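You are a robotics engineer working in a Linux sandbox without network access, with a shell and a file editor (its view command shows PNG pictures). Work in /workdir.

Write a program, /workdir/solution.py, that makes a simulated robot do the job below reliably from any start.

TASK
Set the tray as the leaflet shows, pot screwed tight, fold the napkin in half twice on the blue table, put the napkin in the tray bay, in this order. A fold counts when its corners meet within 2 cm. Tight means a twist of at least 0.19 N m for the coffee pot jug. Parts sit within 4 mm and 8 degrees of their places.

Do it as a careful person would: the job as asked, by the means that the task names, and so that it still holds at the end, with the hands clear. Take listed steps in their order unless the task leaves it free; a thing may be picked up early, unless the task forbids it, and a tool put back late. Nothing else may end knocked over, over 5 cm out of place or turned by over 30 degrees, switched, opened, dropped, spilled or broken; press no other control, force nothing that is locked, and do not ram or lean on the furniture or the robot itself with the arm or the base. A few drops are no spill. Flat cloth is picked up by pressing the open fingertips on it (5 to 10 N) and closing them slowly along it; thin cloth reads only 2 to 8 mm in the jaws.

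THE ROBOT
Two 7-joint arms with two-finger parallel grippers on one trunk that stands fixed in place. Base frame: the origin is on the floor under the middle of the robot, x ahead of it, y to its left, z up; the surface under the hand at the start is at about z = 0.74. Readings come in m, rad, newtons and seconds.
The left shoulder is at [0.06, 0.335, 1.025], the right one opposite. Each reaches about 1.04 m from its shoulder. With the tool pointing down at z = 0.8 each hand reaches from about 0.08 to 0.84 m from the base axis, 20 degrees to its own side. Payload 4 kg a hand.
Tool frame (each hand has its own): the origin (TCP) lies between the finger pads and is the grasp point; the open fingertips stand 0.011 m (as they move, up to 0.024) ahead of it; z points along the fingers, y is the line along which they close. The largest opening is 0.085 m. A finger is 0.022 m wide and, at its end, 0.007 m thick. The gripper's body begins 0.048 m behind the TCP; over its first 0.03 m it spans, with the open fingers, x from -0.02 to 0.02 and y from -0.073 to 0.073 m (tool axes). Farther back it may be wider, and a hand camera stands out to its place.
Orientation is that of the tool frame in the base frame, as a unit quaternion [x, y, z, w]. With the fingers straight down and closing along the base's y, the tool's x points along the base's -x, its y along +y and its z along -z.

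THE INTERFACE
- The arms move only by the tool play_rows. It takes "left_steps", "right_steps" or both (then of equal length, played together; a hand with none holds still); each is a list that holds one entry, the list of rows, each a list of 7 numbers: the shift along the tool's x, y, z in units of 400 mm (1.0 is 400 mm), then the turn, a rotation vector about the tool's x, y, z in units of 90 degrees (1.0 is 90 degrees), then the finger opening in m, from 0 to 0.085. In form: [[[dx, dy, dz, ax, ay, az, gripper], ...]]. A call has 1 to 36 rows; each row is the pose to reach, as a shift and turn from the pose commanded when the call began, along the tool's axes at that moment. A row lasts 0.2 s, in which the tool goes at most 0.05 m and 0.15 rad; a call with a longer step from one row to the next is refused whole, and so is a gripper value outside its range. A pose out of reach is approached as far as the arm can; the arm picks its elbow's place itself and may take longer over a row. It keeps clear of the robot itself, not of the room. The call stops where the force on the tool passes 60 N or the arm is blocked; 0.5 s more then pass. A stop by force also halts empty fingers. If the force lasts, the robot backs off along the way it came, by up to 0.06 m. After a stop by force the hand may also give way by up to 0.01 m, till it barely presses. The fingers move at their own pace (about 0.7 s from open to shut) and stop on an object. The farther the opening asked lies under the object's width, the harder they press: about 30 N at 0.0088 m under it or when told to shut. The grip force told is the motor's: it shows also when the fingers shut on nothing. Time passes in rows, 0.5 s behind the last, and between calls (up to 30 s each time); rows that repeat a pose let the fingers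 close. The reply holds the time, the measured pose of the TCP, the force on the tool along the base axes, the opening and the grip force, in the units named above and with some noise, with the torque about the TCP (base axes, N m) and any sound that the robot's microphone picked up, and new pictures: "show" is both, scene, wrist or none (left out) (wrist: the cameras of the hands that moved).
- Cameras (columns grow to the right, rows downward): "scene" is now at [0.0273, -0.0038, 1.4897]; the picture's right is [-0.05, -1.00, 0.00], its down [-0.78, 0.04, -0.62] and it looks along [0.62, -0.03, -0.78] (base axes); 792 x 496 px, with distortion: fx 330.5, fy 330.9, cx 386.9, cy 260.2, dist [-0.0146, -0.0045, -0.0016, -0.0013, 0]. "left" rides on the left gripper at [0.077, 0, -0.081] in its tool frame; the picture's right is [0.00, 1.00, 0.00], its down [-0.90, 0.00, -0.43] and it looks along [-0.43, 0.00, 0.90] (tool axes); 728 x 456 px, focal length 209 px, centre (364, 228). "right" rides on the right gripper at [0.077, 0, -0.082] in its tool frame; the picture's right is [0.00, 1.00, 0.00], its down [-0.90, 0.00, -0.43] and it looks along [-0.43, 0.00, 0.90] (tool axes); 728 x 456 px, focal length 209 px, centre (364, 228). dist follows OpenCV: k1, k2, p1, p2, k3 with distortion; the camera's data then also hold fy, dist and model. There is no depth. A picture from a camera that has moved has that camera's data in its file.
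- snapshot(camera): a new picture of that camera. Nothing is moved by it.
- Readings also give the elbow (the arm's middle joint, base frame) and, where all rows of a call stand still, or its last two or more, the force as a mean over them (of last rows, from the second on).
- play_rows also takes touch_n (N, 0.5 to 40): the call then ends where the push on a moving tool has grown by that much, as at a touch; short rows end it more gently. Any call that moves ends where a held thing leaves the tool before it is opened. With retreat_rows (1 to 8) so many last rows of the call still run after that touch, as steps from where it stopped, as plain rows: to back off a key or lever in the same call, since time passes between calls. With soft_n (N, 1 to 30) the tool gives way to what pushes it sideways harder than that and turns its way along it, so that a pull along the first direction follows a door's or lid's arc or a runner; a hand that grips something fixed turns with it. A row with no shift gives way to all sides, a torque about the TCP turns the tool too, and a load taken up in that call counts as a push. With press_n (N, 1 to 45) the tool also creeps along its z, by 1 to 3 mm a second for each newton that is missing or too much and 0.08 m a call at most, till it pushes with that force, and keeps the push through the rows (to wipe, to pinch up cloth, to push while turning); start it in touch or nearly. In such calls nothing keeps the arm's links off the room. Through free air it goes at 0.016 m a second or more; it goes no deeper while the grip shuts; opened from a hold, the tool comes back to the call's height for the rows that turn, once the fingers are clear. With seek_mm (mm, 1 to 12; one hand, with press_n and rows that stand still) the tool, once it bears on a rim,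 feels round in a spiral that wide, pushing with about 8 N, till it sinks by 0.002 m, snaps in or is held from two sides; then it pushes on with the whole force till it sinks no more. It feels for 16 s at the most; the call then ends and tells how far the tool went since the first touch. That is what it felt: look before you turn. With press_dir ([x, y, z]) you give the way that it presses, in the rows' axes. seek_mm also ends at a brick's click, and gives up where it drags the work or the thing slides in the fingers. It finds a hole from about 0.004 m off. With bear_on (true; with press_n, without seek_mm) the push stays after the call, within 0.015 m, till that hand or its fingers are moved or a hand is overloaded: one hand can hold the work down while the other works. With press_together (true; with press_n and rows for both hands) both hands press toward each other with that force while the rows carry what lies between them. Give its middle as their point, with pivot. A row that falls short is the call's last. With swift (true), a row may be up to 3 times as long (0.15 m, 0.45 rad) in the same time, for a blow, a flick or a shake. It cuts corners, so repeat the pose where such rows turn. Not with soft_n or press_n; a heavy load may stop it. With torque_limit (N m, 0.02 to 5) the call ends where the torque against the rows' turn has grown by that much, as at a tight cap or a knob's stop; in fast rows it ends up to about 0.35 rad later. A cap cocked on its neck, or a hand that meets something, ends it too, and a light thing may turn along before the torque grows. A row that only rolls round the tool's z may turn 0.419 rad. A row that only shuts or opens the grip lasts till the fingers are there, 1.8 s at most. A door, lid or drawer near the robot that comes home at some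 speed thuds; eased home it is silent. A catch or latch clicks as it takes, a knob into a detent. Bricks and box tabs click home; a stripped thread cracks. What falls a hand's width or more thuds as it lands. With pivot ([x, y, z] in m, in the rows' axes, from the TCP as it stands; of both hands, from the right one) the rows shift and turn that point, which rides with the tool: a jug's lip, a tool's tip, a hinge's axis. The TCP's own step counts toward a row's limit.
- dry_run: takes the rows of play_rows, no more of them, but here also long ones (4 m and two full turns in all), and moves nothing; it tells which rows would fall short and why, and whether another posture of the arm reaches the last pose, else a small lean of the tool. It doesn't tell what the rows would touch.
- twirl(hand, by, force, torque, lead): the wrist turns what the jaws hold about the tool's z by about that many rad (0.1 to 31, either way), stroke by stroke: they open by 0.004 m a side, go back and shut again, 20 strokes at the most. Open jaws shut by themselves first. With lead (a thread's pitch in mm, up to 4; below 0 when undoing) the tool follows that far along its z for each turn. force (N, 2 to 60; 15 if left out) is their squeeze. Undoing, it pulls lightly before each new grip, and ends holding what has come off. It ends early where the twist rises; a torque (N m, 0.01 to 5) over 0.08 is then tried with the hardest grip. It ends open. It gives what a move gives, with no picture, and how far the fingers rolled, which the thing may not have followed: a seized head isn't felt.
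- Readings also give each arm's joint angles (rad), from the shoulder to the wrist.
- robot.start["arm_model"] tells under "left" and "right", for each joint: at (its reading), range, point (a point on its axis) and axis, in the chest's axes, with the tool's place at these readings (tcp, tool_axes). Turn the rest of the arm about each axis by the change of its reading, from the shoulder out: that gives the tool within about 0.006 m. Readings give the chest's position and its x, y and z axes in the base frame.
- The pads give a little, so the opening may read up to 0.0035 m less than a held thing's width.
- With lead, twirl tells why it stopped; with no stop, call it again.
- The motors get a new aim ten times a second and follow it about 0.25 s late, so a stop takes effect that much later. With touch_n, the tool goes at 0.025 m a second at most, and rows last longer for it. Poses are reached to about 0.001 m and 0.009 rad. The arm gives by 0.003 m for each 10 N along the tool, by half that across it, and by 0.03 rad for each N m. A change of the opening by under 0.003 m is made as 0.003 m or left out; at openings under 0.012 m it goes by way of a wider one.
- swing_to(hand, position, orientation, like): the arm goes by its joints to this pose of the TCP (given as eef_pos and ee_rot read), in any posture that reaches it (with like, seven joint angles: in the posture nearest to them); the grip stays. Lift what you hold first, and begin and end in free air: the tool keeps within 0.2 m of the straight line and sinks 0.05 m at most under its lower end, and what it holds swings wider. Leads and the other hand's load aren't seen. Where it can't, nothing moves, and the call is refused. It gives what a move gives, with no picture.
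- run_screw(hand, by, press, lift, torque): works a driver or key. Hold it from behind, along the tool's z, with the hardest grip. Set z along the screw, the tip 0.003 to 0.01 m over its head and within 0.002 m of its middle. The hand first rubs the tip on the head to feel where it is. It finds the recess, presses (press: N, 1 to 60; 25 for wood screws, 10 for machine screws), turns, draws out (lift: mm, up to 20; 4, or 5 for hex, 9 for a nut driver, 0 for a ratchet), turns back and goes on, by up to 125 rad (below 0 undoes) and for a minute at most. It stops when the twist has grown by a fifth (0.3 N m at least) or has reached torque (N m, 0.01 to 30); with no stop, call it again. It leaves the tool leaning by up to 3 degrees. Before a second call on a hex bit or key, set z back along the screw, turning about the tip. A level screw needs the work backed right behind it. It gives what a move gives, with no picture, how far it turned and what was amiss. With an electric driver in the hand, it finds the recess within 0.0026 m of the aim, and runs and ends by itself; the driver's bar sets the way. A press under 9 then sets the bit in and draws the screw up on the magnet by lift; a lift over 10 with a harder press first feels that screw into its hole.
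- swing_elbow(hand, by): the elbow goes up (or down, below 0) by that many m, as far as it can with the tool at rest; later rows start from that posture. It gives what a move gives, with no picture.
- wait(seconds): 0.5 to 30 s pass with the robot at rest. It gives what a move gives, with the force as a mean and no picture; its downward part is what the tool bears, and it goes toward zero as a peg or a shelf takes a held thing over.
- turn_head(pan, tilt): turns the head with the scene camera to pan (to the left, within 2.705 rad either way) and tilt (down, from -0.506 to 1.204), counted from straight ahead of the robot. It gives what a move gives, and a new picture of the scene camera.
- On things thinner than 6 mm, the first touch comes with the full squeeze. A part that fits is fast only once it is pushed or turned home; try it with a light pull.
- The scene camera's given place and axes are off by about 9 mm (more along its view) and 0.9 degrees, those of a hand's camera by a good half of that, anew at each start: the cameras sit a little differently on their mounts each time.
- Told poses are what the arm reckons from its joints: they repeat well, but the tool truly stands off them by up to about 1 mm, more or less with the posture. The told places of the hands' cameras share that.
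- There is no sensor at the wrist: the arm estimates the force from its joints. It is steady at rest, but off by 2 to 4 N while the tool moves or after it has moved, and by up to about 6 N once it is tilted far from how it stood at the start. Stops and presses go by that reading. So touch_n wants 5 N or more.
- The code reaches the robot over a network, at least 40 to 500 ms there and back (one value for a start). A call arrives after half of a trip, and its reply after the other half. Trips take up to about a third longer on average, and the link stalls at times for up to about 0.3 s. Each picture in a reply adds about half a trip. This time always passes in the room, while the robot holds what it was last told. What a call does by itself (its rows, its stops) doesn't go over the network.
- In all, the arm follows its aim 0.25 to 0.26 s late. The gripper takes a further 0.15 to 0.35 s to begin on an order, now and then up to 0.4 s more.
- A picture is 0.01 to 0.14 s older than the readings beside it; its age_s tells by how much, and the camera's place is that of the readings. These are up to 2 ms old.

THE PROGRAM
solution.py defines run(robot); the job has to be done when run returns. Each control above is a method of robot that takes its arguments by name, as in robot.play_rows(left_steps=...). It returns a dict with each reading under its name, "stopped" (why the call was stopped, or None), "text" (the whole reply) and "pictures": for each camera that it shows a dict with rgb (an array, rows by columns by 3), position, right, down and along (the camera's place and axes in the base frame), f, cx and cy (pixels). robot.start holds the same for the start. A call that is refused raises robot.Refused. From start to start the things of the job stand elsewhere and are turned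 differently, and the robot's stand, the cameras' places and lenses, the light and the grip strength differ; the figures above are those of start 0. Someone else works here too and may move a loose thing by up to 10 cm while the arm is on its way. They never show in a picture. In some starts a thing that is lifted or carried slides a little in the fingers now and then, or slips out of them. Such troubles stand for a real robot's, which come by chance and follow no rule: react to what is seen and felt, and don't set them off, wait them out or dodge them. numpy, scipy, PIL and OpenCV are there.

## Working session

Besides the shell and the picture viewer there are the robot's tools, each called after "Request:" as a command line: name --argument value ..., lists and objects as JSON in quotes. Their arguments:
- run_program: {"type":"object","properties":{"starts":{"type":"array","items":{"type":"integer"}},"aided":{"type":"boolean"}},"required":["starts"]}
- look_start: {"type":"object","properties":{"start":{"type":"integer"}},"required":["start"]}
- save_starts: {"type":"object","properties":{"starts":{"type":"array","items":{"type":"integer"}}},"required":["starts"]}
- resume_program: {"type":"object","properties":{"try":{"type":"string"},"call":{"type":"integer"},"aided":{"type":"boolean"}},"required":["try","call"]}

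Start 0 reads:
time: 0.0
left_eef_pos: [0.5162, 0.171, 1.0367]
left_ee_rot: [0.0, 1.0, 0.0, 0.0]
left_wrist_force: [0.0, 0.0, 0.0]
left_torque: [0.0, 0.0, 0.0]
left_gripper_width: 0.0851
left_grip_force: 0.0
left_joint angles: [-0.035, 0.497, -0.614, 1.323, 0.283, 1.405, 2.574]
left_elbow: [0.2579, 0.3428, 1.396]
right_eef_pos: [0.5428, -0.314, 0.9979]
right_ee_rot: [0.0, 1.0, 0.001, 0.001]
right_wrist_force: [0.0, 0.0, 0.0]
right_torque: [0.0, 0.0, 0.0]
right_gripper_width: 0.0851
right_grip_force: 0.0
right_joint angles: [-0.562, 0.688, -1.098, 1.405, 0.609, 1.41, 2.606]
right_elbow: [0.2778, -0.4771, 1.353]
chest position: [0.0, 0.0, 1.0248]
chest axes: [[1.0, -0.0002, 0.0], [0.0002, 1.0, 0.0], [0.0, 0.0, 1.0]]
head pan, tilt: [-0.045, 0.901]
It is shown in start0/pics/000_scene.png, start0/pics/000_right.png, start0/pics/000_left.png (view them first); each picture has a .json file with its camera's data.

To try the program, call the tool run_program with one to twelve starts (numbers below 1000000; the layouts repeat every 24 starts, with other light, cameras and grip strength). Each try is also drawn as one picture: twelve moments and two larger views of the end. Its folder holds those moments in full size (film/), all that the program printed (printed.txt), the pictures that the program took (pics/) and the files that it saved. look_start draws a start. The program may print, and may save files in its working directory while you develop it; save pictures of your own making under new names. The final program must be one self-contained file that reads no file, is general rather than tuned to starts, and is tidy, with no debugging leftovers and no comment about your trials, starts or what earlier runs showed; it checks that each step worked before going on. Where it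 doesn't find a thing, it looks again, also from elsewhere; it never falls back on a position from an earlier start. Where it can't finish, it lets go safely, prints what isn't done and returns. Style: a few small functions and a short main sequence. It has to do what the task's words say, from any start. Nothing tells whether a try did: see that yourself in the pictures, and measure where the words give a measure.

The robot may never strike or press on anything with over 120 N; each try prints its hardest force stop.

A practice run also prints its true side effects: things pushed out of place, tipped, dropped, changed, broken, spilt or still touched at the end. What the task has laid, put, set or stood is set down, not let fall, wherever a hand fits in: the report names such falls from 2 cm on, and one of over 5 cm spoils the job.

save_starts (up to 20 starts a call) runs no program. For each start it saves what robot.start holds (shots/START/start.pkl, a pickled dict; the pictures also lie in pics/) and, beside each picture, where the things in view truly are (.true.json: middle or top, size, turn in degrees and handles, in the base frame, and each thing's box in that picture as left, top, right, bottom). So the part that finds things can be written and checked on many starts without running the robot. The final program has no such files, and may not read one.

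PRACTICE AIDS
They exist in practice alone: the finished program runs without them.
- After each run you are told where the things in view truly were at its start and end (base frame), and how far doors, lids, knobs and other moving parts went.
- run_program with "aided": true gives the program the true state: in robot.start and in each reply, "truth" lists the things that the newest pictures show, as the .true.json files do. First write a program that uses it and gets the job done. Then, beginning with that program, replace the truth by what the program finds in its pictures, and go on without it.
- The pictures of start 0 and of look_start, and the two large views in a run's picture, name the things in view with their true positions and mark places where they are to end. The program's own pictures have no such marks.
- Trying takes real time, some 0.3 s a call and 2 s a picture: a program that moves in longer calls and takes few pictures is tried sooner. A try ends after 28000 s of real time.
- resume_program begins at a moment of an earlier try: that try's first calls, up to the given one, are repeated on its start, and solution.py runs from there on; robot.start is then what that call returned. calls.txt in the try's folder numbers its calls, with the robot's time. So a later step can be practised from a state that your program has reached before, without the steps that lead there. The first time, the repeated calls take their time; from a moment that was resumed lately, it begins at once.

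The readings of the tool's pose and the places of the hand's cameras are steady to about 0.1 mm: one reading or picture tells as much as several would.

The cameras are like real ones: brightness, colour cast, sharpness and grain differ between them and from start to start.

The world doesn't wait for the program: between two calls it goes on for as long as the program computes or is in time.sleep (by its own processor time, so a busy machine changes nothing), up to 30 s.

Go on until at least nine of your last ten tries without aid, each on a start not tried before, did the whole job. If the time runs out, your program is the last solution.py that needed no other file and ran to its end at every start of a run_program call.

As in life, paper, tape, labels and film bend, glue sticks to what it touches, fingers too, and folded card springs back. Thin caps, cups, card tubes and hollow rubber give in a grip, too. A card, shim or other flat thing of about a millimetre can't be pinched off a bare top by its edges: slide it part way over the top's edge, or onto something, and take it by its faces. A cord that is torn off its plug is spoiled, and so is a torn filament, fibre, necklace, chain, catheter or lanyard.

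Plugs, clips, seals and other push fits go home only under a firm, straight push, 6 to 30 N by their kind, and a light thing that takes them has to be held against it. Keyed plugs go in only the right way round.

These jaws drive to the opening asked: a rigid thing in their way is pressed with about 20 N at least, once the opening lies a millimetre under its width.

```bash
cd /workdir; ls -laR . | head -60; nproc; free -g; python3 -V
```

```text
.:
total 16
drwxr-xr-x  4 agent agent 4096 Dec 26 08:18 .
drwxr-xr-x 22 root  root  4096 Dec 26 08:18 ..
drwxr-xr-x  2 agent agent 4096 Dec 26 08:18 pics
drwxr-xr-x  3 agent agent 4096 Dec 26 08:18 start0

./pics:
total 8
drwxr-xr-x 2 agent agent 4096 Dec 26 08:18 .
drwxr-xr-x 4 agent agent 4096 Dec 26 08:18 ..

./start0:
total 12
drwxr-xr-x 3 agent agent 4096 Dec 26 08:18 .
drwxr-xr-x 4 agent agent 4096 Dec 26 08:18 ..
drwxr-xr-x 2 agent agent 4096 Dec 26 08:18 pics

./start0/pics:
total 1364
drwxr-xr-x 2 agent agent   4096 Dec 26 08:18 .
drwxr-xr-x 3 agent agent   4096 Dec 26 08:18 ..
-rw-r--r-- 1 agent agent    192 Jan  1  1970 000_left.json
-rw-r--r-- 1 agent agent 438007 Jan  1  1970 000_left.png
-rw-r--r-- 1 agent agent    196 Jan  1  1970 000_right.json
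-rw-r--r-- 1 agent agent 407741 Jan  1  1970 000_right.png
-rw-r--r-- 1 agent agent    278 Jan  1  1970 000_scene.json
-rw-r--r-- 1 agent agent 525290 Jan  1  1970 000_scene.png
2
               total        used        free      shared  buff/cache   available
Mem:               3           0           3           0           0           3
Swap:              0           0           0
Python 3.13.15
```

View /workdir/start0/pics/000_scene.png

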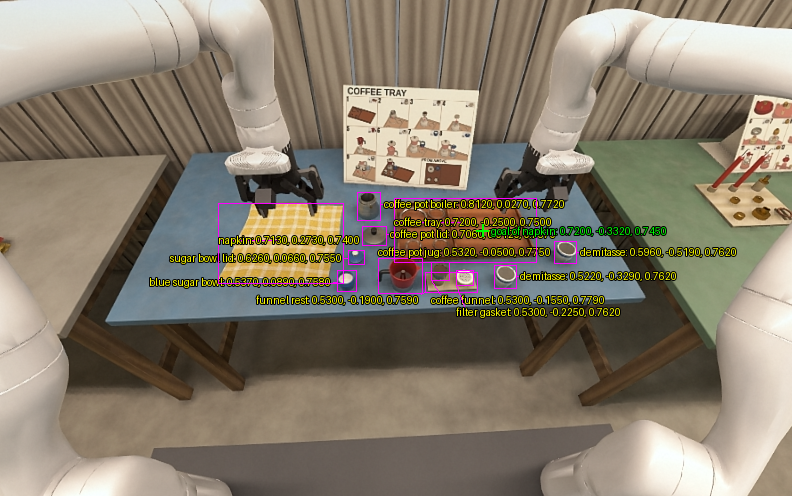

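View /workdir/start0/pics/000_right.png

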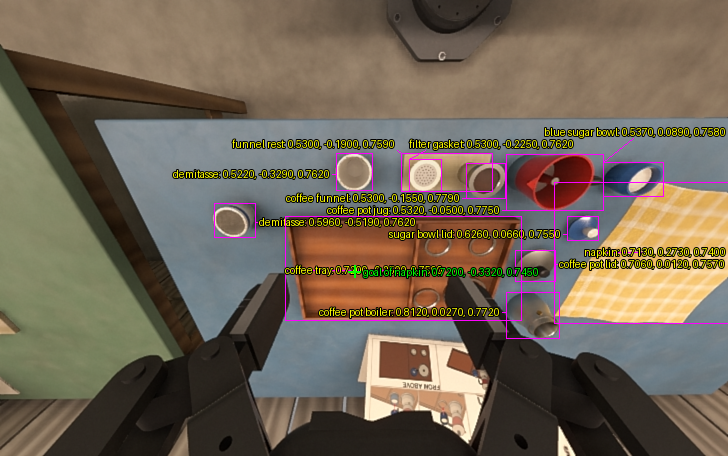

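View /workdir/start0/pics/000_left.png

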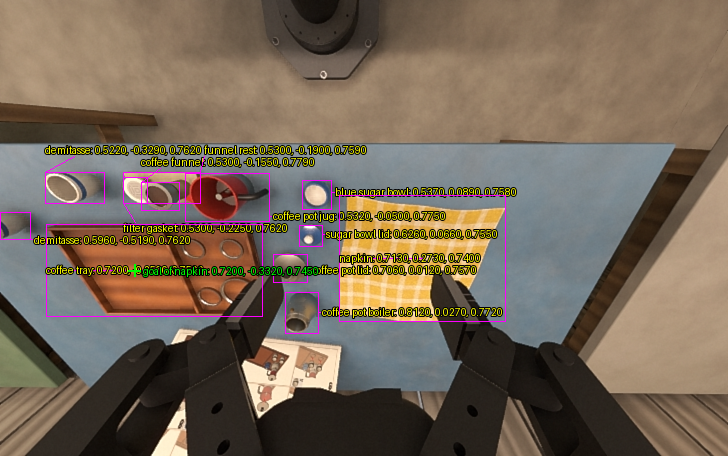

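Request:
save_starts --starts '[0,1,2,3,4,5,6,7,8,9,10,11,12,13,14,15,16,17,18,19]'

```text
shots/0: start.pkl, pics/000_scene.true.json, pics/000_right.true.json, pics/000_left.true.json
shots/1: start.pkl, pics/000_scene.true.json, pics/000_right.true.json, pics/000_left.true.json
shots/2: start.pkl, pics/000_scene.true.json, pics/000_right.true.json, pics/000_left.true.json
shots/3: start.pkl, pics/000_scene.true.json, pics/000_right.true.json, pics/000_left.true.json
shots/4: start.pkl, pics/000_scene.true.json, pics/000_right.true.json, pics/000_left.true.json
shots/5: start.pkl, pics/000_scene.true.json, pics/000_right.true.json, pics/000_left.true.json
shots/6: start.pkl, pics/000_scene.true.json, pics/000_right.true.json, pics/000_left.true.json
shots/7: start.pkl, pics/000_scene.true.json, pics/000_right.true.json, pics/000_left.true.json
shots/8: start.pkl, pics/000_scene.true.json, pics/000_right.true.json, pics/000_left.true.json
shots/9: start.pkl, pics/000_scene.true.json, pics/000_right.true.json, pics/000_left.true.json
shots/10: start.pkl, pics/000_scene.true.json, pics/000_right.true.json, pics/000_left.true.json
shots/11: start.pkl, pics/000_scene.true.json, pics/000_right.true.json, pics/000_left.true.json
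shots/12: start.pkl, pics/000_scene.true.json, pics/000_right.true.json, pics/000_left.true.json
shots/13: start.pkl, pics/000_scene.true.json, pics/000_right.true.json, pics/000_left.true.json
shots/14: start.pkl, pics/000_scene.true.json, pics/000_right.true.json, pics/000_left.true.json
shots/15: start.pkl, pics/000_scene.true.json, pics/000_right.true.json, pics/000_left.true.json
shots/16: start.pkl, pics/000_scene.true.json, pics/000_right.true.json, pics/000_left.true.json
shots/17: start.pkl, pics/000_scene.true.json, pics/000_right.true.json, pics/000_left.true.json
shots/18: start.pkl, pics/000_scene.true.json, pics/000_right.true.json, pics/000_left.true.json
shots/19: start.pkl, pics/000_scene.true.json, pics/000_right.true.json, pics/000_left.true.json
```

```bash
cd /workdir; cat start0/pics/*.json; ls shots | head -30; ls -R shots/0; pip list 2>/dev/null
```

```text
{"position": [0.4393, 0.1717, 1.1185], "right": [-0.0014, 1.0, -0.0006], "down": [0.903, 0.0014, 0.4296], "along": [0.4296, -0.0, -0.903], "f": 208.6, "cx": 364.0, "cy": 228.0, "age_s": 0.021}{"position": [0.4666, -0.3139, 1.0788], "right": [-0.0008, 1.0, 0.0006], "down": [0.9028, 0.0005, 0.4302], "along": [0.4302, 0.0009, -0.9028], "f": 208.6, "cx": 364.0, "cy": 228.0, "age_s": 0.048}{"position": [0.0273, -0.0038, 1.4897], "right": [-0.0455, -0.999, 0.0], "down": [-0.7833, 0.0357, -0.6207], "along": [0.62, -0.0283, -0.7841], "f": 330.5, "cx": 386.9, "cy": 260.2, "fy": 330.9, "dist": [-0.0146, -0.0045, -0.0016, -0.0013, 0], "model": "radial", "age_s": 0.027}0
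1
10
11
12
13
14
15
16
17
18
19
2
3
4
5
6
7
8
9
shots/0:
pics
start.pkl

shots/0/pics:
000_left.json
000_left.png
000_left.true.json
000_right.json
000_right.png
000_right.true.json
000_scene.json
000_scene.png
000_scene.true.json
```

Request:
save_starts --starts '[20,21,22,23,24,25,26,27,28,29,30,31,32,33,34,35,36,37,38,39]'

```text
shots/20: start.pkl, pics/000_scene.true.json, pics/000_right.true.json, pics/000_left.true.json
shots/21: start.pkl, pics/000_scene.true.json, pics/000_right.true.json, pics/000_left.true.json
shots/22: start.pkl, pics/000_scene.true.json, pics/000_right.true.json, pics/000_left.true.json
shots/23: start.pkl, pics/000_scene.true.json, pics/000_right.true.json, pics/000_left.true.json
shots/24: start.pkl, pics/000_scene.true.json, pics/000_right.true.json, pics/000_left.true.json
shots/25: start.pkl, pics/000_scene.true.json, pics/000_right.true.json, pics/000_left.true.json
shots/26: start.pkl, pics/000_scene.true.json, pics/000_right.true.json, pics/000_left.true.json
shots/27: start.pkl, pics/000_scene.true.json, pics/000_right.true.json, pics/000_left.true.json
shots/28: start.pkl, pics/000_scene.true.json, pics/000_right.true.json, pics/000_left.true.json
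shots/29: start.pkl, pics/000_scene.true.json, pics/000_right.true.json, pics/000_left.true.json
shots/30: start.pkl, pics/000_scene.true.json, pics/000_right.true.json, pics/000_left.true.json
shots/31: start.pkl, pics/000_scene.true.json, pics/000_right.true.json, pics/000_left.true.json
shots/32: start.pkl, pics/000_scene.true.json, pics/000_right.true.json, pics/000_left.true.json
shots/33: start.pkl, pics/000_scene.true.json, pics/000_right.true.json, pics/000_left.true.json
shots/34: start.pkl, pics/000_scene.true.json, pics/000_right.true.json, pics/000_left.true.json
shots/35: start.pkl, pics/000_scene.true.json, pics/000_right.true.json, pics/000_left.true.json
shots/36: start.pkl, pics/000_scene.true.json, pics/000_right.true.json, pics/000_left.true.json
shots/37: start.pkl, pics/000_scene.true.json, pics/000_right.true.json, pics/000_left.true.json
shots/38: start.pkl, pics/000_scene.true.json, pics/000_right.true.json, pics/000_left.true.json
shots/39: start.pkl, pics/000_scene.true.json, pics/000_right.true.json, pics/000_left.true.json
```

```bash
cd /workdir; mkdir -p dev v; cat > dev/mont.py <<'E'
import sys,cv2,numpy as np
def mont(files,out,cols=2,crop=None,scale=1.0,label=True):
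    ims=[]
    for f in files:
        im=cv2.imread(f) if isinstance(f,str) else f
        if crop: im=im[crop[1]:crop[3],crop[0]:crop[2]]
        if scale!=1: im=cv2.resize(im,None,fx=scale,fy=scale,interpolation=cv2.INTER_CUBIC if scale>1 else cv2.INTER_AREA)
        im=im.copy()
        if label and isinstance(f,str): cv2.putText(im,f[-32:],(3,12),0,0.42,(0,255,255),1)
        ims.append(im)
    h=max(i.shape[0] for i in ims);w=max(i.shape[1] for i in ims)
    rows=(len(ims)+cols-1)//cols
    M=np.zeros((rows*h,cols*w,3),np.uint8)
    for k,i in enumerate(ims): M[k//cols*h:k//cols*h+i.shape[0],k%cols*w:k%cols*w+i.shape[1]]=i
    cv2.imwrite(out,M)
if __name__=='__main__':
    import argparse
    a=argparse.ArgumentParser();a.add_argument('out');a.add_argument('files',nargs='+');a.add_argument('-c',type=int,default=2);a.add_argument('-s',type=float,default=1);a.add_argument('--crop')
    a=a.parse_args();mont(a.files,a.out,a.c,[int(x) for x in a.crop.split(',')] if a.crop else None,a.s)
E
python3 dev/mont.py v/a.png shots/{0,1,2,3,4,5,6,7,8,9,10,11}/pics/000_scene.png -c 3 --crop 100,50,700,360
python3 dev/mont.py v/b.png shots/{12,13,14,15,16,17,18,19,20,21,22,23}/pics/000_scene.png -c 3 --crop 100,50,700,360
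python3 dev/mont.py v/c.png shots/0/pics/000_scene.png -c 1 --crop 330,75,490,200 -s 7
```

```text
(no output)
```

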